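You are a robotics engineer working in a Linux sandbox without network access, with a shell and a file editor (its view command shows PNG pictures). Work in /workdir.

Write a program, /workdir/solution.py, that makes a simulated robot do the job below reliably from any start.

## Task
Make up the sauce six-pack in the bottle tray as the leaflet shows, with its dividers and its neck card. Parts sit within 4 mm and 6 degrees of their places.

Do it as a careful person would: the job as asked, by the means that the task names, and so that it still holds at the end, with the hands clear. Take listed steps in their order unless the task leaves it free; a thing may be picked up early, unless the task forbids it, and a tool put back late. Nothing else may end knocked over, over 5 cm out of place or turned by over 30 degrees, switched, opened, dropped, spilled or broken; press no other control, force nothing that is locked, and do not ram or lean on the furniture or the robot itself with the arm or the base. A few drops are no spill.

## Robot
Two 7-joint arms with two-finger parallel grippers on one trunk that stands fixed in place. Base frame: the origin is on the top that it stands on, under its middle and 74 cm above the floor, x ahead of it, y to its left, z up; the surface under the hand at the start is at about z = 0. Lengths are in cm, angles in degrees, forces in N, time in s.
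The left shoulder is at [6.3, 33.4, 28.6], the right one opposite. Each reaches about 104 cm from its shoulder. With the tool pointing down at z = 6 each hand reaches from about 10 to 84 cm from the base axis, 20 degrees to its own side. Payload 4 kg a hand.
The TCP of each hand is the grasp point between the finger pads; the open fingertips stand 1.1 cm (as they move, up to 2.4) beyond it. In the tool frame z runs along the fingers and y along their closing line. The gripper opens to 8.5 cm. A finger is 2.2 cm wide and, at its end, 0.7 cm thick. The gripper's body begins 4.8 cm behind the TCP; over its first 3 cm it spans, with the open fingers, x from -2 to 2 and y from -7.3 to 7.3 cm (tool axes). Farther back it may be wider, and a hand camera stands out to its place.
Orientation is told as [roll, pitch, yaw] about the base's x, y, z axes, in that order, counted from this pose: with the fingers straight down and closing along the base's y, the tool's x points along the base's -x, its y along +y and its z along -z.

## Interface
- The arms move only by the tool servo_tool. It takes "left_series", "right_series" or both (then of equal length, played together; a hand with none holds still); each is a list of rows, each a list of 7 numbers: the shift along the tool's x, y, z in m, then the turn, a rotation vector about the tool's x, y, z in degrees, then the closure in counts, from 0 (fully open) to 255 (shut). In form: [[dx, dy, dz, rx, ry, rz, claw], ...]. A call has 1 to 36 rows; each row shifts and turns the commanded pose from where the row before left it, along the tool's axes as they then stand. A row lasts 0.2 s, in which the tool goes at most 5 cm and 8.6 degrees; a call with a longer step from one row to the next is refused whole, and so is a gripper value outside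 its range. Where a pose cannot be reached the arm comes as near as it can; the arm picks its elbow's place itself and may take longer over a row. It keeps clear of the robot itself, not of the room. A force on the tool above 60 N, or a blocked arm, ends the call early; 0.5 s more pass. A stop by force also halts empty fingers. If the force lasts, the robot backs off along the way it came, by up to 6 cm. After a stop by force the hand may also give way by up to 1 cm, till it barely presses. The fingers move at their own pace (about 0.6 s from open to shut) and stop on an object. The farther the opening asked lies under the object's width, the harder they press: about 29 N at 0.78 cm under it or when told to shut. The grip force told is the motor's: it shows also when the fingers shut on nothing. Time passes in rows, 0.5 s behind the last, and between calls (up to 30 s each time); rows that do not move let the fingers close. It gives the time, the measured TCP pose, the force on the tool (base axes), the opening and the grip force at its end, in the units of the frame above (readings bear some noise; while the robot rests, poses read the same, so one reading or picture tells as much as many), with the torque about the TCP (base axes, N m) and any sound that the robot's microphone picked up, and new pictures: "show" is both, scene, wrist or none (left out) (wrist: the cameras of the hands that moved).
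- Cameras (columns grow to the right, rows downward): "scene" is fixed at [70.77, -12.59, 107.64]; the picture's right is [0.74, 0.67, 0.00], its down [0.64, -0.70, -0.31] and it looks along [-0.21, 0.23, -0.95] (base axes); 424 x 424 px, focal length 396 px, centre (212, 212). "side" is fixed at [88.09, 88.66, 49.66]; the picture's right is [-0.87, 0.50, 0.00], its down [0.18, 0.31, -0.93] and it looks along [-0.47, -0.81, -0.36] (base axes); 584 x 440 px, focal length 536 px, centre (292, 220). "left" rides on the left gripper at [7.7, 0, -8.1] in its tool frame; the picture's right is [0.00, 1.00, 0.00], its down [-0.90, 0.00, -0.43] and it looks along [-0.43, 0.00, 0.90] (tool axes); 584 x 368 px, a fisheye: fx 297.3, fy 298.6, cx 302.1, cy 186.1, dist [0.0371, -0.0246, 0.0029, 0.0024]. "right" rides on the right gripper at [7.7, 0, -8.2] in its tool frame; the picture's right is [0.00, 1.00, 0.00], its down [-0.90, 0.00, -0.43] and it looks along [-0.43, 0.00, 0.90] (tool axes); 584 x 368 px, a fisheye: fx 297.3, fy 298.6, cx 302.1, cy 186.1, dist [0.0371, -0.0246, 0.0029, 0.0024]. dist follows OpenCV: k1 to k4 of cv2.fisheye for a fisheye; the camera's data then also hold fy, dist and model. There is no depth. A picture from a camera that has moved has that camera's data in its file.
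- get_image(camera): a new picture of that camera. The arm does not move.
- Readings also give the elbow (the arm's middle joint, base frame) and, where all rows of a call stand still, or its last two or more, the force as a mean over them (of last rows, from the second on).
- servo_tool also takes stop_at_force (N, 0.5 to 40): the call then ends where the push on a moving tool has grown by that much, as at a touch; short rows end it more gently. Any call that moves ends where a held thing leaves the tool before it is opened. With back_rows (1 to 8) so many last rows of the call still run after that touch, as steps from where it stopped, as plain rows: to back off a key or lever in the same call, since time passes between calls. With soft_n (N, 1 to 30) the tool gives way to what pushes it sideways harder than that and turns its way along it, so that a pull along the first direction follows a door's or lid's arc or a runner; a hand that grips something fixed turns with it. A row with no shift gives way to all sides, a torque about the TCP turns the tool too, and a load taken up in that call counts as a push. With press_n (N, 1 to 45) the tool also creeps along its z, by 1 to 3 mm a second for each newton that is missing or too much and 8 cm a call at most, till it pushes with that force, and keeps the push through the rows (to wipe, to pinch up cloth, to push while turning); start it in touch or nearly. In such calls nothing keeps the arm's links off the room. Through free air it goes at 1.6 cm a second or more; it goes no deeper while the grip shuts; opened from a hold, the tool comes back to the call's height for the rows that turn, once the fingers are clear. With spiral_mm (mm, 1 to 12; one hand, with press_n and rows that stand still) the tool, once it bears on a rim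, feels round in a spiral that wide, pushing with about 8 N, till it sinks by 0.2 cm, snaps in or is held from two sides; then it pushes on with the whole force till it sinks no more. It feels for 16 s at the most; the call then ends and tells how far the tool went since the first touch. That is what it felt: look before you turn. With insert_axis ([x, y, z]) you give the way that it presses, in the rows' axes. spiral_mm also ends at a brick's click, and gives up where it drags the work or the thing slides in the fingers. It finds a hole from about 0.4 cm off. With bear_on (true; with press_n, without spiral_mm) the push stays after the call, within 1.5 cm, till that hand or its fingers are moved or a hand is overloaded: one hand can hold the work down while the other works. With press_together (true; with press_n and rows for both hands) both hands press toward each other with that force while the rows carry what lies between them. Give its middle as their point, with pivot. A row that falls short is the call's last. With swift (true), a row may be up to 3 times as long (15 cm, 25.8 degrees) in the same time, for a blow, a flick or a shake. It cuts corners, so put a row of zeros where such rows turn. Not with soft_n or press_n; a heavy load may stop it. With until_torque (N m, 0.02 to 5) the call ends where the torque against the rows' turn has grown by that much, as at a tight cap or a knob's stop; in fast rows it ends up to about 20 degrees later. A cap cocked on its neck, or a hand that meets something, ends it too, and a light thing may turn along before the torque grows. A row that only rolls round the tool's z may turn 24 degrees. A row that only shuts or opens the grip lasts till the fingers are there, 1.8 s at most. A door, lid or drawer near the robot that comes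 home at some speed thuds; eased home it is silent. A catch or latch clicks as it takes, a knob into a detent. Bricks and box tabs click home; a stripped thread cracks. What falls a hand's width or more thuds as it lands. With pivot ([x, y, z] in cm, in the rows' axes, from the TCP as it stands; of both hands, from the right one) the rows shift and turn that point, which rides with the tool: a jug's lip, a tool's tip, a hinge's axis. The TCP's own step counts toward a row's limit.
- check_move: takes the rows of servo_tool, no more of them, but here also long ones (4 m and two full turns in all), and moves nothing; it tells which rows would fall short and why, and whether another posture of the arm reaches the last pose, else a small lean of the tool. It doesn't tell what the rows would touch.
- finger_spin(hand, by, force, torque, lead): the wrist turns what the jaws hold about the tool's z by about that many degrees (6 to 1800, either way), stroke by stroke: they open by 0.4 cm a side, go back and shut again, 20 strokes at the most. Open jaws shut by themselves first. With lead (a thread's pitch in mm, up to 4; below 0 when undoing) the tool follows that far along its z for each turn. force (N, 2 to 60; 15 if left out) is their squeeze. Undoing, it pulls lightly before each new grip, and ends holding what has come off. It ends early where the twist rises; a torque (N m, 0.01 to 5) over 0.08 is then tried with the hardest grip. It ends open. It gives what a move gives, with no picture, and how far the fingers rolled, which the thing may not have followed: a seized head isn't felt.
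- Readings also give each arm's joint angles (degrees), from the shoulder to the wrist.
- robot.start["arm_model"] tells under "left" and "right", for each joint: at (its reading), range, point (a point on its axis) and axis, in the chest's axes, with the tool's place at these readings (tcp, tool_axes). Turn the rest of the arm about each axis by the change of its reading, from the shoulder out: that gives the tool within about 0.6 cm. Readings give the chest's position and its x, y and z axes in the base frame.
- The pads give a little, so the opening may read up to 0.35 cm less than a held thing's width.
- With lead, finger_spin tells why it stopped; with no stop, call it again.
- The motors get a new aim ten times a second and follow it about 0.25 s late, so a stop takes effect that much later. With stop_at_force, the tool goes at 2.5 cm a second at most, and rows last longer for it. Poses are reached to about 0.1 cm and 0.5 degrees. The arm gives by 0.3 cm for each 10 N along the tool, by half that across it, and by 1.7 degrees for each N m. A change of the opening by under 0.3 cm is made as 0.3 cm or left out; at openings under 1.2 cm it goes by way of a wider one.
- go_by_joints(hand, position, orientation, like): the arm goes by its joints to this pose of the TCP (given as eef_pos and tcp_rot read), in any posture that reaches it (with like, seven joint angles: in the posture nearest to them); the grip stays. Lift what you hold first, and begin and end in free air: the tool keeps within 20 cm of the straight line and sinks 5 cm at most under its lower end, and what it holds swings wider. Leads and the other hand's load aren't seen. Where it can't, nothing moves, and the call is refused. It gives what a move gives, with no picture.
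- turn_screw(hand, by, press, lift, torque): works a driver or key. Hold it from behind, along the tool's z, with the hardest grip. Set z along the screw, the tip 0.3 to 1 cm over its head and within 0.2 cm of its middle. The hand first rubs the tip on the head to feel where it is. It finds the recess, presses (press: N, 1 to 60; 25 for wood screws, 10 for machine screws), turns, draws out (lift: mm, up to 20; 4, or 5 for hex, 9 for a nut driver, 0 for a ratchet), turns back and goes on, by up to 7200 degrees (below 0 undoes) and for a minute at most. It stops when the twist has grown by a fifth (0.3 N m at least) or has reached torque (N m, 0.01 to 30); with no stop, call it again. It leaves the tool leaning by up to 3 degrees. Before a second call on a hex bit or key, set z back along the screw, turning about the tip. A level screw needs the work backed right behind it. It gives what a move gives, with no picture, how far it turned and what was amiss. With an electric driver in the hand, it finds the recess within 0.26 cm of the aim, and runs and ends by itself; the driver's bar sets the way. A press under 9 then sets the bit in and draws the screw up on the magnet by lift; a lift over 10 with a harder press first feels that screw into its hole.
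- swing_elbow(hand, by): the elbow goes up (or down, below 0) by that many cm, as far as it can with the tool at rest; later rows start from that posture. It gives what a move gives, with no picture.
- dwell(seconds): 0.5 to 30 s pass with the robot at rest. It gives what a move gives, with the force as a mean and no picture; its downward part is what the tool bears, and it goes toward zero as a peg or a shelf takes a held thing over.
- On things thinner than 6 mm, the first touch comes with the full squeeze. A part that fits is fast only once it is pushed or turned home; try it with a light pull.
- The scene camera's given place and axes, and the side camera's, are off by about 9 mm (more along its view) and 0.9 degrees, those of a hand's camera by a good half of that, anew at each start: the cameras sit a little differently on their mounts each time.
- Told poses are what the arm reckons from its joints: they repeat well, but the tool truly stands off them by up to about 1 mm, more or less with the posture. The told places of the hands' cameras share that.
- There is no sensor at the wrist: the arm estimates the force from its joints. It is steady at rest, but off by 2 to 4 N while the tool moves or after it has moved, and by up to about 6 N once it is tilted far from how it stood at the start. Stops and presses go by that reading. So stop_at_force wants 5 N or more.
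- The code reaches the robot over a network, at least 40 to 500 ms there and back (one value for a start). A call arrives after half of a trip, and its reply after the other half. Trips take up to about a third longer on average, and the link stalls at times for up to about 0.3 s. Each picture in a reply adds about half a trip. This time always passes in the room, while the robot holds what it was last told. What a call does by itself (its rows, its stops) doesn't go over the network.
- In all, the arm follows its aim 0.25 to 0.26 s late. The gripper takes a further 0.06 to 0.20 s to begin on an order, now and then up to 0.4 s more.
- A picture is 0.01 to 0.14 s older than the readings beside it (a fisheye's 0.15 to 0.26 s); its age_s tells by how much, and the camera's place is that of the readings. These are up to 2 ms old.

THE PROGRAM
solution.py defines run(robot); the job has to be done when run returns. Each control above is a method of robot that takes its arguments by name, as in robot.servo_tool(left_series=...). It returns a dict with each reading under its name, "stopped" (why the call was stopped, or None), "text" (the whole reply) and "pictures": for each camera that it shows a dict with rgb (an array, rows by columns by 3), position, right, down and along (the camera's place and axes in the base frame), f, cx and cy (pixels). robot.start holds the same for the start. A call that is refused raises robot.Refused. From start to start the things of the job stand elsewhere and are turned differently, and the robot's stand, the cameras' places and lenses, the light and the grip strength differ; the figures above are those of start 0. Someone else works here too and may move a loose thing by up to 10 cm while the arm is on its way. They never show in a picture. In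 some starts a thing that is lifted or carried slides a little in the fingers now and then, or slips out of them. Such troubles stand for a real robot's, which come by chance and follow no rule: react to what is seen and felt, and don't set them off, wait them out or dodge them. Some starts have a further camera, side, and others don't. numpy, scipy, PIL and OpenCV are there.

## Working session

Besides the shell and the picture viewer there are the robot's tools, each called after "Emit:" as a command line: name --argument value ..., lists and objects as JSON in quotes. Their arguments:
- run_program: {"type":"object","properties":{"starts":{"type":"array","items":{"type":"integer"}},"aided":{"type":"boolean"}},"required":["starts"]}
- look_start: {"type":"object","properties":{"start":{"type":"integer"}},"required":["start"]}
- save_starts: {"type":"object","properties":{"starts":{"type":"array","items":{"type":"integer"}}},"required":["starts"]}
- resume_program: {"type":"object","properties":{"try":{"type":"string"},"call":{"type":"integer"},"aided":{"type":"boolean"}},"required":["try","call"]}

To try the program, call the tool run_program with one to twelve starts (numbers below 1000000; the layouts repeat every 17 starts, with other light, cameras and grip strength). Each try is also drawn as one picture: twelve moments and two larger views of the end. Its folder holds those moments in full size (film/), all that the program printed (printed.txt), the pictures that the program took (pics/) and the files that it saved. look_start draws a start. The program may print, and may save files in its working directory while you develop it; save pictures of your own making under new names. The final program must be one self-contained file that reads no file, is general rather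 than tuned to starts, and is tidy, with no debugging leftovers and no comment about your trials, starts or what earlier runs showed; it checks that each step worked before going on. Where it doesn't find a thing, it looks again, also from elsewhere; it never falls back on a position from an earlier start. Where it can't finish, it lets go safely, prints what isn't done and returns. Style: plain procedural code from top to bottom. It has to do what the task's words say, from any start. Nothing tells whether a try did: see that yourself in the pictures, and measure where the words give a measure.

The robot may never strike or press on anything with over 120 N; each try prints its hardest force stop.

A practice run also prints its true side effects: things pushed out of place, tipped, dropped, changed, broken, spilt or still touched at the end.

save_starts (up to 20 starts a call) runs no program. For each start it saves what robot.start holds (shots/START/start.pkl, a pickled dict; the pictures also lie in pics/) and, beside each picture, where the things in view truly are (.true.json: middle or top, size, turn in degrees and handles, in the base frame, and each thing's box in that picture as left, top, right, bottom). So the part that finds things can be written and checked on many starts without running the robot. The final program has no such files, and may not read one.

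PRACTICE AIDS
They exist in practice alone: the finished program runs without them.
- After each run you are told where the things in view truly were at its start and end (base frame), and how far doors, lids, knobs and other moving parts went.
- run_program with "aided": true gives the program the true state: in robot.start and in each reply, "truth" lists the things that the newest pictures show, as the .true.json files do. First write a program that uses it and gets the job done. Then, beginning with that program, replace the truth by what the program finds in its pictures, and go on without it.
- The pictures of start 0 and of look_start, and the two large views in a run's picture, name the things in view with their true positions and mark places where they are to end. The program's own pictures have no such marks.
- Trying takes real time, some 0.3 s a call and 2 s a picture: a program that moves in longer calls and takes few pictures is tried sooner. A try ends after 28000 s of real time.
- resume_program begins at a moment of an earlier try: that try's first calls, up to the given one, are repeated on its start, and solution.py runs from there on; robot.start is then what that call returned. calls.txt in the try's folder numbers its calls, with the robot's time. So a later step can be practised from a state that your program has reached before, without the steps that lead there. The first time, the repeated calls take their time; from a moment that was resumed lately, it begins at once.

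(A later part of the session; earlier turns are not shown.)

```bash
            onward = pairings(job, part, place, [way for way in catches if way["cost"] < 9], puts[taker])
            if onward and first_passable(job, [plan]) and first_passable(job, onward):
                return {**plan, "onward": first_passable(job, onward)}
    return None


def free_spots(job, part):
    """Bare places on the table where a part can be set down, the handiest first."""
    spots = np.array([(x, y, 1.0) for x in range(0, 80, 5) for y in range(-60, 61, 5)])
    gaps = distance_to(solids_except(job, part) + job["fixed"], spots, table=False)
    good = (gaps > (7 if part["kind"] in COLOURS else 11)) & (inside_edge(job["edge"], spots) > 12)
    cost = norm(spots - centre_of(part)) + 0.5 * norm(spots - job["tray"]["pose"][:3, 3]) - 4 * np.minimum(gaps, 14)
    chosen = []
    for spot in spots[good][np.argsort(cost[good])]:
        if all(norm(spot - other) > 9 for other in chosen):
            chosen.append(spot)
    return [frame(x, y, 0, yaw_of(job["tray"]["pose"])) for x, y, _ in chosen[:10]]


def lying(kind, yaw):
    """The pose of a bottle or divider that lies on the table with its middle over the origin."""
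    attitude = frame(z=BOTTLE_RADIUS, pitch=-90) if kind in COLOURS else frame(z=0.15, roll=90)
    return frame(yaw=yaw) @ attitude @ frame(*-middle_of(kind))


def plan_for(job, part, place, detours=2):
    """The next transfer on a part's way to a place: straight there, by both hands or by way of a free spot."""
    kind, pose = part["kind"], part["pose"]
    takes = ways_to_take(job, part)
    if not any(takes.values()):
        return None
    plan = plan_direct(job, part, takes, place)
    if not plan and kind not in COLOURS and not stands(part):
        plan = plan_handover(job, part, takes, place)
    if plan or not detours:
        return plan
    spots = free_spots(job, part)
    rests = [(spot, 0) for spot in spots if kind not in DIVIDER_HALF or stands(part)]
    if detours > 1 and kind != "card" and not stands(part):
        rests += [(spot @ lying(kind, yaw), int(kind in COLOURS)) for spot in spots[:5] for yaw in (0, 90, 180, 270)]
    for rest, further in rests:
        plan = plan_direct(job, part, takes, rest)
        part["pose"] = rest
        leads_on = plan and plan_for(job, part, place, further)
        part["pose"] = pose
        if leads_on:
            return plan
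    return None


def plan_clearing(job, part):
    """A transfer that moves away a loose part which keeps the hands from another."""
    neighbours = [thing for thing in loose_parts(job) if thing is not part and thing["kind"] not in DIVIDER_HALF]
    for neighbour in sorted(neighbours, key=lambda thing: norm(centre_of(thing) - centre_of(part))):
        takes = ways_to_take(job, neighbour) if norm(centre_of(neighbour) - centre_of(part)) < 16 else None
        for spot in free_spots(job, neighbour) if takes else []:
            plan = norm(spot[:3, 3] - centre_of(part)) > 20 and plan_direct(job, neighbour, takes, spot)
            if plan:
                return plan
    return None


def places(job):
    return [(kind, job["tray"]["pose"] @ frame(*offset)) for kind, offset in STEPS]


def sits_at(thing, kind, place):
    off = inv(place) @ thing["pose"]
    square = lean_of(off) < 6 and (kind in COLOURS or abs(off[1, 0]) < 0.1)
    return thing["kind"] == kind and not thing["lost"] and norm(off[:3, 3]) < 0.55 and square


def open_steps(job):
    return [step for step in places(job) if not any(sits_at(thing, *step) for thing in job["things"])]


def loose_parts(job):
    return [thing for thing in job["things"] if thing["kind"] not in ("tray", "rack", "leaflet")
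            and not any(sits_at(thing, *step) for step in places(job))]


def plan_step(job, kind, place):
    """The next transfer toward a step of the leaflet. What has fallen on the tray or over comes first."""
    parts = [part for part in loose_parts(job) if part["kind"] == kind]
    on_tray = [part for part in parts if np.all(np.abs(carry(inv(job["tray"]["pose"]), centre_of(part))[:2]) < TRAY[:2])]
    fallen = [part for part in parts if not stands(part)]
    for group in [on_tray] if on_tray else [fallen, [part for part in parts if stands(part)]]:
        for detours in (0, 2):
            plans = [plan for plan in (plan_for(job, part, place, detours) for part in group) if plan]
            if plans:
                return min(plans, key=lambda plan: plan["cost"])
    for part in on_tray or parts:
        plan = plan_clearing(job, part)
        if plan:
            return plan
    for part in parts:
        part["lost"] = True
    raise Trouble(f"no arm can bring the {NAMES[kind]} to its place")


'''+s[b:]
s=s.replace("        held = {**part, \"pose\": pose}\n","")
open(p,'w').write(s)
EOF
cat > src/45_find.py <<'EOF'


# ---------------------------------------------------------------- finding things

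SURVEYS = [{"left": [(52, 48), (15, 52)], "right": [(50, 12), (20, 12), (50, -25), (18, -25)]},
           {"right": [(35, -50), (65, -5), (-3, -17)], "left": [(35, 30), (65, 28), (-3, 17), (30, 68)]}]
UNSURVEYED = [solid(frame(), (-200, 200), (-200, 200), (0, 28))]
IN_RACK = doubt(1, 0.2, 0, 3, 0, 0.7)
IN_TRAY = doubt(0.15, 0.15, 0, 0, 0, 0.5)


def doubt_of(kind, T):
    """How a thing at a pose may be off: only along the table where it rests on that, else in any way."""
    level = inv(T) @ frame(*carry(T, middle_of(kind)))
    if kind in DIVIDER_HALF and lean_of(T) < 0.1:
        return doubt(1, 0.5, 0, 3, 0, 2)
    if min(lean_of(T), abs(lean_of(T) - 90)) < 0.1:
        return doubt(2, 2, 0, 0, 0, 10, about=level)
    return doubt(0.7, 0.7, 0.7, 6, 6, 6, about=level)


def scenes(job, views, *left_out):
    """The views, set against all things whose places are known."""
    things = [thing for thing in job["things"] if not thing["lost"] and not any(thing is t for t in left_out)]
    return [in_scene(view, things, job["edge"]) for view in views]


def fitted(views, kind, pose, spread=None, reaches=(10, 5, 2)):
    """A thing fitted to the pictures from a rough pose, with the count and share of its outline that agrees."""
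    thing = {"kind": kind, "pose": pose, "lost": False}
    fit(views, [thing], [doubt_of(kind, pose) if spread is None else spread], reaches)
    return thing, *agreement(views, thing)


def straightened(T):
    """A divider that leans a little is taken as upright, through the middle of its top."""
    top = carry(T, (0, 0, DIVIDER_HEIGHT - 1.1))
    return frame(*top[:2], T[2, 3], yaw_of(T)) if lean_of(T) < 7 and abs(T[2, 0]) < 0.03 else T


def fixed_views(job):
    return [look(job, camera) for camera in job["mounts"] if camera not in HANDS]


def survey_views(job, targets):
    """Views from high above the table, ending with both arms at rest."""
    views = []
    for hand in targets:
        for x, y in targets[hand]:
            views += look_round(job, hand, (x, y, 0), (52,), 1, UNSURVEYED, leans=(10, 0, -10, 20))
        go(job, hand, rest_posture(job, hand), UNSURVEYED)
    return views + fixed_views(job)


def vacant(job, space):
    """The columns of a space that are over the table and hold no known thing."""
    spots = space["cells"][:, :, 0] + (0, 0, 0.3)
    corners = [np.concatenate(SHAPES[thing["kind"]]) for thing in job["things"]]
    taken = [solid(thing["pose"], *zip(c.min(0), c.max(0))) for thing, c in zip(job["things"], corners)]
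    return (inside_edge(job["edge"], spots) > 0) & (distance_to(taken + job["fixed"], spots, table=False) > 0.5)


def find_standing(job, views, space, kind, count, least):
    """Add the things of a kind that stand on the table. Returns whether there are enough of them."""
    yaws = [0] if kind in COLOURS else range(0, 180, 6)
    found = search(space, kind, [frame(yaw=yaw) for yaw in yaws], count, vacant(job, space))
    fits = [fitted(views, kind, pose) for score, pose in found if score > least]
    things = [thing for thing, agreeing, _ in fits if agreeing > 10]
    job["things"] += things
    return len(things) == count


def find_leaflet(job, views, space):
    """The leaflet's stand looks much the same from behind, so several guesses are tried on its edges."""
    guesses, allowed = [], vacant(job, space)
    for first in range(0, 360, 30):
        guesses += search(space, "leaflet", [frame(yaw=first + yaw) for yaw in range(0, 30, 6)], 2, allowed)
    facing = [(score, pose) for score, pose in guesses if carry(inv(pose), job["tray"]["pose"][:3, 3])[1] < 0]
    fits = [fitted(views, "leaflet", pose, doubt(4, 4, 0, 0, 0, 10), (24, 12, 5, 2))
            for _, pose in sorted(facing, key=lambda guess: -guess[0])[:6]]
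    fits = [entry for entry in fits if entry[1] > 40 and entry[2] > 0.5]
    if fits:
        job["things"].append(max(fits, key=lambda entry: entry[1])[0])
    return bool(fits)


def grooves(job):
    return [job["rack"]["pose"] @ frame(0, y, RACK_FLOOR) for y in RACK_GROOVES]


def find_dividers(job, views):
    """Tell which groove of the rack holds the long divider."""
    fits = [{kind: fitted(views, kind, groove, IN_RACK, (4, 2)) for kind in DIVIDER_HALF} for groove in grooves(job)]
    longest = max(fits, key=lambda groove: np.prod(groove["long"][1:]) - np.prod(groove["short"][1:]))
    found = [groove["long" if groove is longest else "short"] for groove in fits]
    job["things"] += [{**thing, "pose": upright(thing["pose"], RACK_FLOOR)} for thing, _, _ in found]
    return all(share > 0.3 for _, _, share in found)


def find_things(job, views):
    """List what stands on the table. Returns the kinds of things that are missing."""
    job["things"] = []
    job["edge"] = table_edge_in(views)
    if not find_standing(job, views, tally(scenes(job, views), ROOM[0], (*ROOM[1][:2], 9)), "tray", 1, 0.35):
        return ["tray"]
    job["tray"] = job["things"][-1]
    job["tray_views"] = list(views)
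    fit_cameras(job, (14, 8, 4, 2))
    space = tally(scenes(job, views, job["tray"]), *ROOM)
    missing = [] if find_leaflet(job, views, space) else ["leaflet"]
    missing += [] if find_standing(job, views, space, "card", 1, 0.4) else ["card"]
    against_the_rest = scenes(job, views)
    missing += [colour for colour in COLOURS if not find_standing(job, against_the_rest, space, colour, 2, 0.22)]
    if not find_standing(job, views, space, "rack", 1, 0.13):
        return missing + ["rack"]
    job["rack"] = job["things"][-1]
    return missing + ([] if find_dividers(job, views) else ["short"])


def fit_cameras(job, reaches):
    """Find out how the cameras sit on their mounts, from all views of the tray."""
    tray = job["tray"]
    fit(job["tray_views"], [tray], [doubt_of("tray", tray["pose"])], reaches, list(job["mounts"].values()))


def survey(job):
    """Look over the table until everything is found, then at the tray from close by with each hand."""
    views = [view_of(job, camera, picture) for camera, picture in job["robot"].start["pictures"].items()]
    for hand in HANDS:
        if job["aim"][hand][2, 3] < 33:
            slide_to(job, hand, raised(job["aim"][hand], 33 - job["aim"][hand][2, 3]))
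    for targets in SURVEYS:
        views += survey_views(job, targets)
        missing = find_things(job, views)
        if not missing:
            break
    if missing:
        raise Trouble("not found: " + ", ".join(NAMES[kind] for kind in missing))
    for hand in sorted(HANDS, key=lambda hand: -norm(job["arms"][hand]["point"][0] - centre_of(job["rack"]))):
        make_way(job, hand)
        job["tray_views"] += look_round(job, hand, centre_of(job["tray"]), (26, 32, 40), 4, solids_except(job))
    fit_cameras(job, (8, 4, 2, 2))
    if agreement(job["tray_views"], job["tray"])[1] < 0.5:
        raise Trouble("the tray does not look as it should")


# ---------------------------------------------------------------- finding things again

def is_gone(job, thing, views):
    """Whether pictures show the background where a thing should be."""
    support, against = evidence(scenes(job, views, thing), thing)
    return against > 2 + 0.4 * support


def movables(job):
    return loose_parts(job) + [thing for thing in job["things"] if thing["kind"] == "leaflet"]


def notice_moved(job, views):
    """Mark the loose things as lost that are gone from their places. Returns whether there are any."""
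    for thing in movables(job):
        thing["lost"] = thing["lost"] or is_gone(job, thing, views)
    return any(thing["lost"] for thing in job["things"])


def refit(job, thing, views, reaches):
    """Bring a thing's pose up to date. Returns whether its outline is there."""
    found, agreeing, share = fitted(scenes(job, views, thing), thing["kind"], thing["pose"], reaches=reaches)
    if agreeing < 12 or share < 0.45:
        return False
    thing["pose"] = straightened(found["pose"]) if thing["kind"] in DIVIDER_HALF else found["pose"]
    return True


def guesses_for(job, thing, space):
    """Poses in which a lost thing may be, each with its doubt, if not the usual one, and its credit."""
    kind = thing["kind"]
    seats = [place for other, place in places(job) if other == kind or {kind, other} <= set(COLOURS)]
    guesses = [(place, IN_TRAY, 1.0) for place in seats]
    families = [[frame(yaw=yaw) for yaw in range(0, 1 if kind in COLOURS else 360, 6)]]
    if kind in COLOURS or kind in DIVIDER_HALF:
        families.append([lying(kind, yaw) for yaw in range(0, 360, 6)])
    if kind in DIVIDER_HALF:
        guesses += [(groove, IN_RACK, 1.0) for groove in grooves(job)]
    poses = [(pose, 0.97) for rests in families for _, pose in search(space, kind, rests, 2)]
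    if kind != "leaflet":
        poses += [(pose, 0.88) for seed in range(3) for _, pose in search_freely(space, kind, seed)]
    guesses += [(pose, None, credit) for pose, credit in poses]
    if kind in DIVIDER_HALF:
        upside_down = frame(z=DIVIDER_HEIGHT, roll=180)
        guesses += [(pose @ upside_down, None, credit) for pose, credit in poses if lean_of(pose) > 1]
    return guesses


def locate(job, thing, views, low, high):
    """Search a box for a lost thing, by what the known things leave unexplained. Returns whether it is found."""
    kind, views = thing["kind"], scenes(job, views)
    best = 0
    for pose, spread, credit in guesses_for(job, thing, tally(views, low, high)):
        if evidence(views, {"kind": kind, "pose": pose})[0] < 3:
            continue
        found, agreeing, share = fitted(views, kind, pose, spread, (12, 7, 4, 2))
        support, against = evidence(views, found)
        worth = credit * (support - 3 * against) * (1 + share)
        if worth > max(best, 8) and agreeing > 15 and share > 0.4:
            best = worth
            thing.update(found, pose=straightened(found["pose"]) if kind in DIVIDER_HALF else found["pose"])
    return best > 0


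def views_near(job, target):
    """Views of a spot from all sides, by the working hand or else by the other."""
    views = []
    for hand in (job["busy"], other_hand(job["busy"])):
        if len(views) < 3:
            make_way(job, hand)
            views += look_round(job, hand, target, (38, 46), 4, solids_except(job), leans=(-12, 0, 15))
    return views + fixed_views(job)


def find_again(job, thing):
    """Look for a lost thing near its last place, then all over the table, and see what it has pushed."""
    near = centre_of(thing) * (1, 1, 0)
    views = views_near(job, near + (0, 0, 3))
    for other in movables(job):
        if not other["lost"] and not is_gone(job, other, views):
            refit(job, other, views, (8, 4, 2))
    notice_moved(job, views)
    reach = 40 if thing["kind"] == "leaflet" else 28
    if not locate(job, thing, views, near - (reach, reach, 0), near + (reach, reach, reach)):
        go(job, job["busy"], rest_posture(job, job["busy"]), solids_except(job))
        views += survey_views(job, SURVEYS[0])
        notice_moved(job, views)
        if not locate(job, thing, views, *ROOM):
            raise Trouble(f"the {NAMES[thing['kind']]} is not to be found")
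EOF
cat > src/50_job.py <<'EOF'


# ---------------------------------------------------------------- taking and placing

# Where to try next when a part meets a rim: shifts along and across the pads.
FEELS = [(0, 0), (0.25, 0), (-0.25, 0), (0, 0.2), (0, -0.2), (0.5, 0), (-0.5, 0)]
SEATED = 1.3


def holds(job, plan):
    return abs(opening_of(job, plan["hand"]) - plan["grip"]["width"] + 0.05) < 0.2 + 0.08 * plan["grip"]["width"]


def check_hold(job, plan):
    if not holds(job, plan):
        raise Trouble(f"the {NAMES[plan['part']['kind']]} is not in the hand")


def tool_at(pose, way):
    return pose @ way["turn"] @ way["grip"]["tool"]


def approach(job, plan):
    """Go above a part and look at it. Returns whether all is where the plan has it."""
    part, hand = plan["part"], plan["hand"]
    before = part["pose"]
    make_way(job, hand)
    set_grip(job, hand, plan["grip"]["around"])
    go(job, hand, plan["take"]["q"], solids_except(job))
    views = [look(job, hand)]
    if notice_moved(job, views + fixed_views(job)):
        return False
    if part["kind"] in DIVIDER_HALF or not stands(part):
        views += look_aside(job, hand)
        go(job, hand, plan["take"]["q"], solids_except(job))
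    part["lost"] = not refit(job, part, views, (14, 7, 3, 2))
    corners = outline_points(part["kind"])
    return not part["lost"] and norm(carry(part["pose"], corners) - carry(before, corners)).max() < 0.7


def take(job, plan):
    """Close the hand on a part, get it from the other hand if that holds it, and lift it."""
    part, hand = plan["part"], plan["hand"]
    goal = tool_at(part["pose"], plan["take"])
    if slide_to(job, hand, backed(goal, LIFT)) or slide_to(job, hand, goal, stop_at_force=12):
        part["lost"] = True
        slide_to(job, hand, backed(goal, LIFT))
        raise Trouble(f"the hand met something on its way to the {NAMES[part['kind']]}")
    set_grip(job, hand, 0)
    job["held"][hand] = plan
    check_hold(job, plan)
    giver = other_hand(hand)
    if giver in job["held"]:
        set_grip(job, giver, job["held"].pop(giver)["grip"]["around"])
        slide_to(job, giver, job["aim"][giver] @ frame(z=-5))
        make_way(job, hand)
    stopped = slide_to(job, hand, backed(goal, LIFT), 2.0)
    check_hold(job, plan)
    if stopped:
        raise Trouble(f"the {NAMES[part['kind']]} does not come free")


def aim_at_tray(job, plan):
    """The tool pose that puts the held part in its place, after a last look from above it."""
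    part, hand = plan["part"], plan["hand"]
    views = [look(job, hand)]
    tray, _, share = fitted(views, "tray", job["tray"]["pose"], doubt(0.1, 0.1, 0, 0, 0, 0.2), (4, 2))
    place = tray["pose"] @ inv(job["tray"]["pose"]) @ plan["place"] if share > 0.5 else plan["place"]
    grip = plan["grip"]["tool"]
    if part["kind"] == "card":
        tool, slid = tool_pose(job, hand), doubt(0.3, 0.1, 0.4, 0.5, 4, 0.5, about=grip)
        card, _, share = fitted(scenes(job, views, part), "card", tool @ inv(grip), slid, (14, 7, 3, 2))
        grip = inv(card["pose"]) @ tool if share > 0.5 else grip
    return place @ plan["put"]["turn"] @ grip


def lower(job, plan, goal, feels):
    """Bring the held part down to a tool pose. Where it meets a rim, lift it a little and try beside that.

    Returns whether it got down.
    """
    hand = plan["hand"]
    height = LIFT
    for along, across in feels:
        side = goal[:3, 1]
        beside = frame(*(along * np.cross(side, (0, 0, 1)) + across * side)) @ goal
        slide_to(job, hand, backed(beside, height), 1.0)
        slide_to(job, hand, beside, stop_at_force=10)
        check_hold(job, plan)
        height = tool_pose(job, hand)[2, 3] - goal[2, 3]
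        if height < SEATED:
            return True
        height += 0.8
        slide_to(job, hand, backed(beside, height))
    return False


def let_go(job, plan, pose):
    hand = plan["hand"]
    set_grip(job, hand, plan["grip"]["release"])
    del job["held"][hand]
    plan["part"]["pose"] = pose
    slide_to(job, hand, backed(job["aim"][hand], LIFT))


def sits_right(job, part, hand):
    """Whether the hand's camera shows a part that was just put into the tray."""
    views = look_aside(job, hand) if part["kind"] in DIVIDER_HALF else []
    support, against = evidence(scenes(job, views or [look(job, hand)], part), part)
    return support > 1 and against < 0.5 + 0.3 * support


def transfer(job, plan):
    """Take a part and bring it where the plan wants it: to the tray, to a free spot or to the other hand."""
    part, hand, onward = plan["part"], plan["hand"], plan["onward"]
    plan["from"] = part["pose"]
    take(job, plan)
    go(job, hand, plan["put"]["q"], solids_except(job, part), **burden(plan))
    check_hold(job, plan)
    if onward:
        part["pose"] = plan["place"]
        set_grip(job, onward["hand"], onward["grip"]["around"])
        go(job, onward["hand"], onward["take"]["q"], solids_except(job))
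        check_hold(job, plan)
        transfer(job, onward)
        return
    final = any(sits_at({**part, "pose": plan["place"]}, *step) for step in places(job))
    goal = aim_at_tray(job, plan) if final else tool_at(plan["place"], plan["put"])
    if not lower(job, plan, goal, FEELS if final else FEELS[:1]):
        slide_to(job, hand, backed(goal, LIFT))
        raise Trouble(f"the {NAMES[part['kind']]} does not go down into its place")
    let_go(job, plan, plan["place"])
    part["lost"] = final and not sits_right(job, part, hand)


def put_back(job, plan):
    """Set a held part down where it came from, or on a free spot if it came from the other hand."""
    part, hand = plan["part"], plan["hand"]
    way, pose = plan["take"], plan["from"]
    if pose[2, 3] > BOTTLE_HEIGHT - 1:
        ways = [(way, spot) for spot in free_spots(job, part)[:4]
                for way in options(job, hand, part, spot, [plan["grip"]], "release")]
        way, pose = min(ways, key=lambda entry: entry[0]["cost"], default=(way, pose))
    make_way(job, hand)
    go(job, hand, way["q"], solids_except(job, part), burden(plan)["load"])
    lower(job, plan, tool_at(pose, way), FEELS)
    let_go(job, plan, pose)


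def rise_clear(job, hand):
    """Raise an empty hand until it is above everything near it."""
    room = surroundings(job, hand, opening_of(job, hand), solids_except(job))
    q, goal = joints(job, hand)[None], job["aim"][hand]
    for _ in range(15):
        higher, reached = track(room["arm"], q, raised(goal, 2)[None])
        if clearance(room, q)[0] > 2 or not reached[0] or joint_room(room["arm"], higher).min() < 0.03:
            break
        q, goal = higher, raised(goal, 2)
    slide_to(job, hand, goal)


def free_hands(job):
    """After trouble: open the hands that have lost their part, and put back what is still held."""
    job["reading"] = job["robot"].dwell(seconds=0.5)
    for hand, plan in sorted(job["held"].items(), key=lambda entry: holds(job, entry[1])):
        if holds(job, plan):
            put_back(job, plan)
        else:
            plan["part"]["pose"] = tool_pose(job, hand) @ inv(plan["grip"]["tool"])
            del job["held"][hand]
            set_grip(job, hand, plan["grip"]["around"])
            slide_to(job, hand, backed(job["aim"][hand], 4))
        plan["part"]["lost"] = True


def pack_is_whole(job):
    """Look the finished pack over. Parts that are not in their places are marked as lost."""
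    views = look_round(job, job["busy"], centre_of(job["tray"]) + (0, 0, 6), (26, 34), 2, solids_except(job))
    for thing in job["things"]:
        if thing["kind"] in (*COLOURS, "card") and is_gone(job, thing, views):
            thing["lost"] = True
    return not open_steps(job)


def work_on(job):
    """Do the next thing that needs doing. Returns whether the pack is finished."""
    lost = [thing for thing in job["things"] if thing["lost"]]
    if job["held"]:
        free_hands(job)
    elif lost:
        for hand in HANDS:
            rise_clear(job, hand)
        find_again(job, lost[0])
    elif open_steps(job):
        plan = plan_step(job, *open_steps(job)[0])
        if approach(job, plan):
            transfer(job, plan)
    else:
        return pack_is_whole(job)
    return False


def make_up(job):
    """Work until the pack is finished, or until the same step has gone wrong too often."""
    troubles = []
    for _ in range(150):
        try:
            if work_on(job):
                return
        except Trouble as trouble:
            print(f"Trouble: {trouble}.")
            troubles.append((len(open_steps(job)), str(trouble)))
            if troubles.count(troubles[-1]) > (8 if job["held"] else 2):
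                break


def withdraw(job):
    """Leave both hands empty and out of the way."""
    for hand in HANDS:
        if hand in job["held"]:
            slide_to(job, hand, raised(job["aim"][hand], -job["aim"][hand][2, 3]), stop_at_force=8)
            let_go(job, job["held"][hand], job["held"][hand]["from"])
        rise_clear(job, hand)
    try:
        for hand in HANDS:
            make_way(job, hand)
    except Trouble as trouble:
        print(f"Trouble: {trouble}.")


def run(robot):
    start = robot.start
    job = {"robot": robot, "reading": start, "arms": {hand: arm_model(start, hand) for hand in HANDS},
           "claw": dict.fromkeys(HANDS, 0), "mounts": {}, "things": [], "busy": None, "held": {}}
    job["fixed"] = fixed_solids(job["arms"])
    job["aim"] = {hand: tool_pose(job, hand) for hand in HANDS}
    try:
        survey(job)
    except Trouble as trouble:
        print(f"Nothing is done: {trouble}.")
        return
    make_up(job)
    withdraw(job)
    left = [NAMES[kind] for kind, _ in open_steps(job)]
    print("Not in place: " + ", ".join(left) + "." if left else "The six-pack is made up.")
EOF
python - <<'EOF'
p='src/40_plan.py';s=open(p).read()
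s=s.replace("def make_way(job, hand, solids):","def make_way(job, hand):").replace("go(job, other, rest, solids)","go(job, other, rest, solids_except(job))")
open(p,'w').write(s)
p='dev/lib.py';s=open(p).read()
s=s.replace("m,_,_,P=sightings(view,t,reach)","m,_,_=sightings(view,t,reach);P=seen_points(view,t)")
s+='''
def seen_points(view,t):
    P,_=outline(view,t['kind'],t['pose']);local=carry(inv(camera_pose(view))@t['pose'],P)
    seen=(local[:,2]>1)&(norm(local)<sample(view['depth'],pixels(view,local))+.5)
    if t['kind'] in COLOURS: seen&=P[:,2]>BOTTLE_SHOULDER
    return P[seen]
def old(things): return [{'kind':t['kind'],'pose':t['pose'],'lost':t.get('lost',t.get('state')=='lost')} for t in things]
def job_at(L,n):
    l=L[n];job=new_job(None,{**_st,**l['r']});job['things']=old(l['things']);job['held']={};job['busy']=l['cam'] if l['cam'] in HANDS else 'left'
    job['edge']=table_edge_in([V(x) for x in L[:11]])
    for k in ('tray','rack'): job[k]=[t for t in job['things'] if t['kind']==k][0]
    return job
def err(thing,truth):
    c=centre_of(thing);ts=sorted([t for t in truth if kind_of(t['name'])==thing['kind']],key=lambda t:norm(c-t['centre']))
    return f"{thing['kind']} {c} lean {lean_of(thing['pose']):.0f}"+(f" err {c-ts[0]['centre']} tilt {ts[0]['tilt']}" if ts else '')
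'''
open(p,'w').write(s)
EOF
sed -i "s/'state':'loose'/'lost':False/g" dev/truthjob.py
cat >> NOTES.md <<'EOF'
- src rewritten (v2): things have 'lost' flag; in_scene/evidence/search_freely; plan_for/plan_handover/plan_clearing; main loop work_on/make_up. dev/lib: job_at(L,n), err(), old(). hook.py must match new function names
EOF
cat > tmp/a.py <<'EOF'
exec(open('dev/lib.py').read())
import re
for d in sorted(glob.glob('runs/00[89]_*')):
    r=d.split('/')[-1];ms=re.findall(r'locate -> \(\w+, (\[.*?\])',open(d+'/log.txt').read())
    if not ms: continue
    L=load(r)
    for m in ms[:3]:
        ns=eval(m)
        if len(ns)>6: continue
        job=job_at(L,ns[0]);views=[V(L[n]) for n in ns];thing=[t for t in job['things'] if t['lost']][0]
        t0=time.time();near=centre_of(thing)*(1,1,0)
        notice_moved(job,views);n=sum(t['lost'] for t in job['things'])
        ok=locate(job,thing,views,near-(28,28,0),near+28)
        print(r,ns[0],n,ok,err(thing,[t for n in ns for t in L[n]['truth']]),round(time.time()-t0,1))
EOF
python tmp/a.py
```

```text
008_start0 63 1 True card [40.07  4.88 12.5 ] lean 0 err [ 0.07 -0.12  0.  ] tilt 0 1.9
008_start11 24 1 True short [17.68 10.85  3.5 ] lean 0 err [-0.12  0.05  0.  ] tilt 0 2.0
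008_start11 31 1 True short [17.62 10.71  3.5 ] lean 0 err [-0.18  0.01  0.  ] tilt 1 1.9
008_start11 77 1 True card [38.99 24.8  12.5 ] lean 0 err [-0.01  0.1  -0.  ] tilt 1 1.6
009_start12 41 2 True green [37.02 -8.11  2.3 ] lean 90 err [ 0.02 -0.11  0.  ] tilt 90 1.5
009_start12 45 1 True yellow [19.89 -1.93  2.3 ] lean 90 err [-0.11 -0.03 -0.  ] tilt 90 1.5
009_start12 53 1 True green [39.82 -4.09  6.45] lean 0 err [ 0.02  0.01 -0.05] tilt 0 1.6
009_start15 23 1 True short [15.74 57.18  9.97] lean 131 err [-5.36  7.38  6.47] tilt 1 1.9
009_start16 21 1 True long [20.19 24.97  3.2 ] lean 0 err [ 0.19 -0.03 -0.  ] tilt 0 2.0
009_start19 26 1 True short [ 0.45 -2.09  0.15] lean 90 err [-19.25 -24.59  -3.05] tilt 0 1.9
009_start2 26 1 True short [ 1.05 -2.01  0.15] lean 90 err [-18.95 -24.41  -3.05] tilt 0 1.7
009_start20 41 1 True green [54.65 37.99  2.3 ] lean 90 err [0.05 0.09 0.  ] tilt 90 1.5
009_start20 49 1 True green [54.67 25.14  6.45] lean 0 err [-0.03  0.04 -0.05] tilt 0 1.5
009_start20 59 1 True red [51.4  41.34  2.3 ] lean 90 err [-0.1   0.04  0.  ] tilt 90 1.5
009_start21 19 1 True long [14.94 -7.93  3.5 ] lean 0 err [-0.06  0.07  0.  ] tilt 5 2.0
009_start21 60 1 True yellow [76.59 14.96  6.45] lean 0 err [-0.01  0.06 -0.05] tilt 0 1.2
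009_start3 45 1 True red [51.24 30.22  2.3 ] lean 90 err [ 0.04 -0.08 -0.  ] tilt 90 1.4
009_start5 26 1 True short [19.66 22.4   3.2 ] lean 0 err [-0.04  0.   -0.  ] tilt 0 1.8
009_start5 61 1 True short [23.8  49.87  2.49] lean 90 err [-0.1  -0.03  0.29] tilt 90 1.9
```

```bash
cd /workdir && wc -l src/*.py dev/*.py && cat build.sh && cat src/10_base.py src/15_shapes.py
```

```text
   111 src/10_base.py
    54 src/15_shapes.py
   381 src/20_arm.py
   397 src/30_vision.py
   366 src/40_plan.py
   235 src/45_find.py
   245 src/50_job.py
   115 dev/aided.py
    35 dev/base.py
    30 dev/cam.py
    14 dev/e1.py
    14 dev/e2.py
    22 dev/e3.py
    25 dev/e4.py
    34 dev/e5.py
    31 dev/e6.py
    88 dev/hook.py
    23 dev/kin.py
    50 dev/lib.py
    13 dev/mont.py
     7 dev/sum.py
    14 dev/truthjob.py
  2304 total
#!/bin/bash
# ./build.sh [dev files...]
cd /workdir && cat src/*.py "$@" > solution.py && python -c "import ast;ast.parse(open('solution.py').read())" && wc -l solution.py
"""Make up the sauce six-pack: dividers, bottles and neck card, in the leaflet's order.

Lengths are in cm. A pose is a 4 x 4 matrix in the base frame. The frame of a part has its
origin in the middle of its foot, x along its length and z up.
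"""
import functools
import itertools
import time

import cv2
import numpy as np
from numpy.lib.stride_tricks import sliding_window_view
from scipy.ndimage import uniform_filter
from scipy.spatial import ConvexHull
from scipy.spatial.transform import Rotation

# ---------------------------------------------------------------- the parts

PITCH = 5.3
TRAY = (8.1, 5.45, 5.2)
TRAY_FRAME = (10.1, 7.45, 0.6)
TRAY_FLOOR = 0.3
RACK = (4.0, 5.6, 1.85)
RACK_GROOVES = (-4, 0, 4)
RACK_FLOOR = 0.6
DIVIDER_HEIGHT = 5.8
DIVIDER_HALF = {"long": 8.6, "short": 5.95}
BOTTLE_HEIGHT = 12.9
BOTTLE_RADIUS = 2.3
BOTTLE_SHOULDER = 7.4
CAP_RADIUS = 1.3
NECK_CARD = (7.8, 5.15, 6.4)
NECK_CARD_SEAT = 9.3
COLOURS = ("green", "red", "yellow")
NAMES = {"tray": "tray", "rack": "divider rack", "leaflet": "leaflet", "long": "long divider", "short": "short divider",
         "card": "neck card", **{colour: colour + " bottle" for colour in COLOURS}}

# The leaflet's steps: the part, and its place in the tray (x, y, z, yaw).
STEPS = [
    ("long", (0, 0, TRAY_FLOOR, 0)),
    ("short", (-PITCH / 2, 0, TRAY_FLOOR, 90)),
    ("short", (PITCH / 2, 0, TRAY_FLOOR, 90)),
    ("green", (0, PITCH / 2, TRAY_FLOOR, 0)),
    ("green", (0, -PITCH / 2, TRAY_FLOOR, 0)),
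    ("red", (PITCH, PITCH / 2, TRAY_FLOOR, 0)),
    ("red", (-PITCH, -PITCH / 2, TRAY_FLOOR, 0)),
    ("yellow", (-PITCH, PITCH / 2, TRAY_FLOOR, 0)),
    ("yellow", (PITCH, -PITCH / 2, TRAY_FLOOR, 0)),
    ("card", (0, 0, NECK_CARD_SEAT, 0)),
]

HANDS = ("left", "right")
OPEN = 8.5
PICTURE_AGE = 0.3


class Trouble(Exception):
    """A step that did not work."""


# ---------------------------------------------------------------- poses

def frame(x=0.0, y=0.0, z=0.0, yaw=0.0, pitch=0.0, roll=0.0):
    T = np.eye(4)
    T[:3, :3] = Rotation.from_euler("xyz", [roll, pitch, yaw], degrees=True).as_matrix()
    T[:3, 3] = x, y, z
    return T


DOWN = frame(pitch=180)
inv = np.linalg.inv


def nudge(v):
    """The pose of a shift v[:3] and a rotation vector v[3:] in degrees."""
    T = np.eye(4)
    T[:3, :3] = cv2.Rodrigues(np.radians(np.asarray(v[3:6], float)))[0]
    T[:3, 3] = v[:3]
    return T


def twist(T):
    """The inverse of nudge."""
    return np.r_[T[:3, 3], Rotation.from_matrix(T[:3, :3]).as_rotvec(degrees=True)]


def carry(T, points):
    return np.asarray(points, float) @ T[:3, :3].T + T[:3, 3]


def raised(T, height):
    T = np.array(T)
    T[..., 2, 3] += height
    return T


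def yaw_of(T):
    return np.degrees(np.arctan2(T[1, 0], T[0, 0]))


def lean_of(T):
    return np.degrees(np.arccos(np.clip(T[..., 2, 2], -1, 1)))


def norm(v):
    return np.sqrt(np.sum(np.square(v), axis=-1))


def upright(T, z):
    """The same pose, standing straight at a height."""
    return frame(T[0, 3], T[1, 3], z, yaw_of(T))


# ---------------------------------------------------------------- shapes

def slab(*sections):
    """The corners of a convex piece, from its level sections (half length, half width, height)."""
    return np.array([(a * x, b * y, z) for x, y, z in sections for a in (-1, 1) for b in (-1, 1)], float)


def lathe(*sections):
    """Points on a convex round piece, from its sections (radius, height)."""
    return np.array([(r * np.cos(a), r * np.sin(a), z) for r, z in sections for a in np.radians(range(0, 360, 15))])


def block(x, y, z):
    return slab((x, y, 0), (x, y, z))


def divider_shape(half):
    body = half - 0.9
    return [slab((body - 0.4, 0.15, 0), (body, 0.15, 0.8), (body, 0.15, 3.2)),
            slab((half, 0.15, 3.1), (half, 0.15, DIVIDER_HEIGHT))]


# Each kind of thing as a camera sees it: a union of convex pieces, less its holes.
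BOTTLE = [lathe((2.15, 0), (2.23, 0.4), (2.23, 7.7), (1.85, 8.4), (1.06, 9.7)), lathe((1.06, 9), (1.06, 11.5)),
          lathe((1.25, 11.25), (1.25, BOTTLE_HEIGHT))]
LEAFLET_BOARD = frame(0, -9.63, 0, roll=-29.7)
SHAPES = {"tray": [block(*TRAY_FRAME), block(*TRAY)],
          "rack": [block(*RACK)],
          "leaflet": [carry(LEAFLET_BOARD, block(21.2, 0.15, 30.6)), block(21.2, 9.63, 0.2)],
          "card": [block(*NECK_CARD[:2], 0.3), slab((5, 0.15, 0.3), (4.5, 0.15, 5.6), (3.7, 0.15, NECK_CARD[2]))],
          **{kind: divider_shape(half) for kind, half in DIVIDER_HALF.items()},
          **{colour: BOTTLE for colour in COLOURS}}
HOLES = {"card": [lathe((1.55, 0.15)) + (x, y, 0) for x in (-PITCH, 0, PITCH) for y in (-PITCH / 2, PITCH / 2)]}
HOLE_CENTRES = np.array([hole.mean(0) for hole in HOLES["card"]])
TRAY_WALLS = ([block(TRAY[0], 0.15, TRAY[2]) + (0, s * (TRAY[1] - 0.15), 0) for s in (-1, 1)]
              + [block(0.15, *TRAY[1:]) + (s * (TRAY[0] - 0.15), 0, 0) for s in (-1, 1)])


@functools.lru_cache(None)
def faces_of(kind):
    """The convex pieces of a thing, each with the planes of its faces."""
    pieces = [SHAPES[kind][0], *TRAY_WALLS] if kind == "tray" else SHAPES[kind]
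    return [(piece, np.unique(ConvexHull(piece).equations.round(4), axis=0)) for piece in pieces]


def middle_of(kind):
    corners = np.concatenate(SHAPES[kind])
    return (corners.min(0) + corners.max(0)) / 2


def centre_of(thing):
    return carry(thing["pose"], middle_of(thing["kind"]))
```

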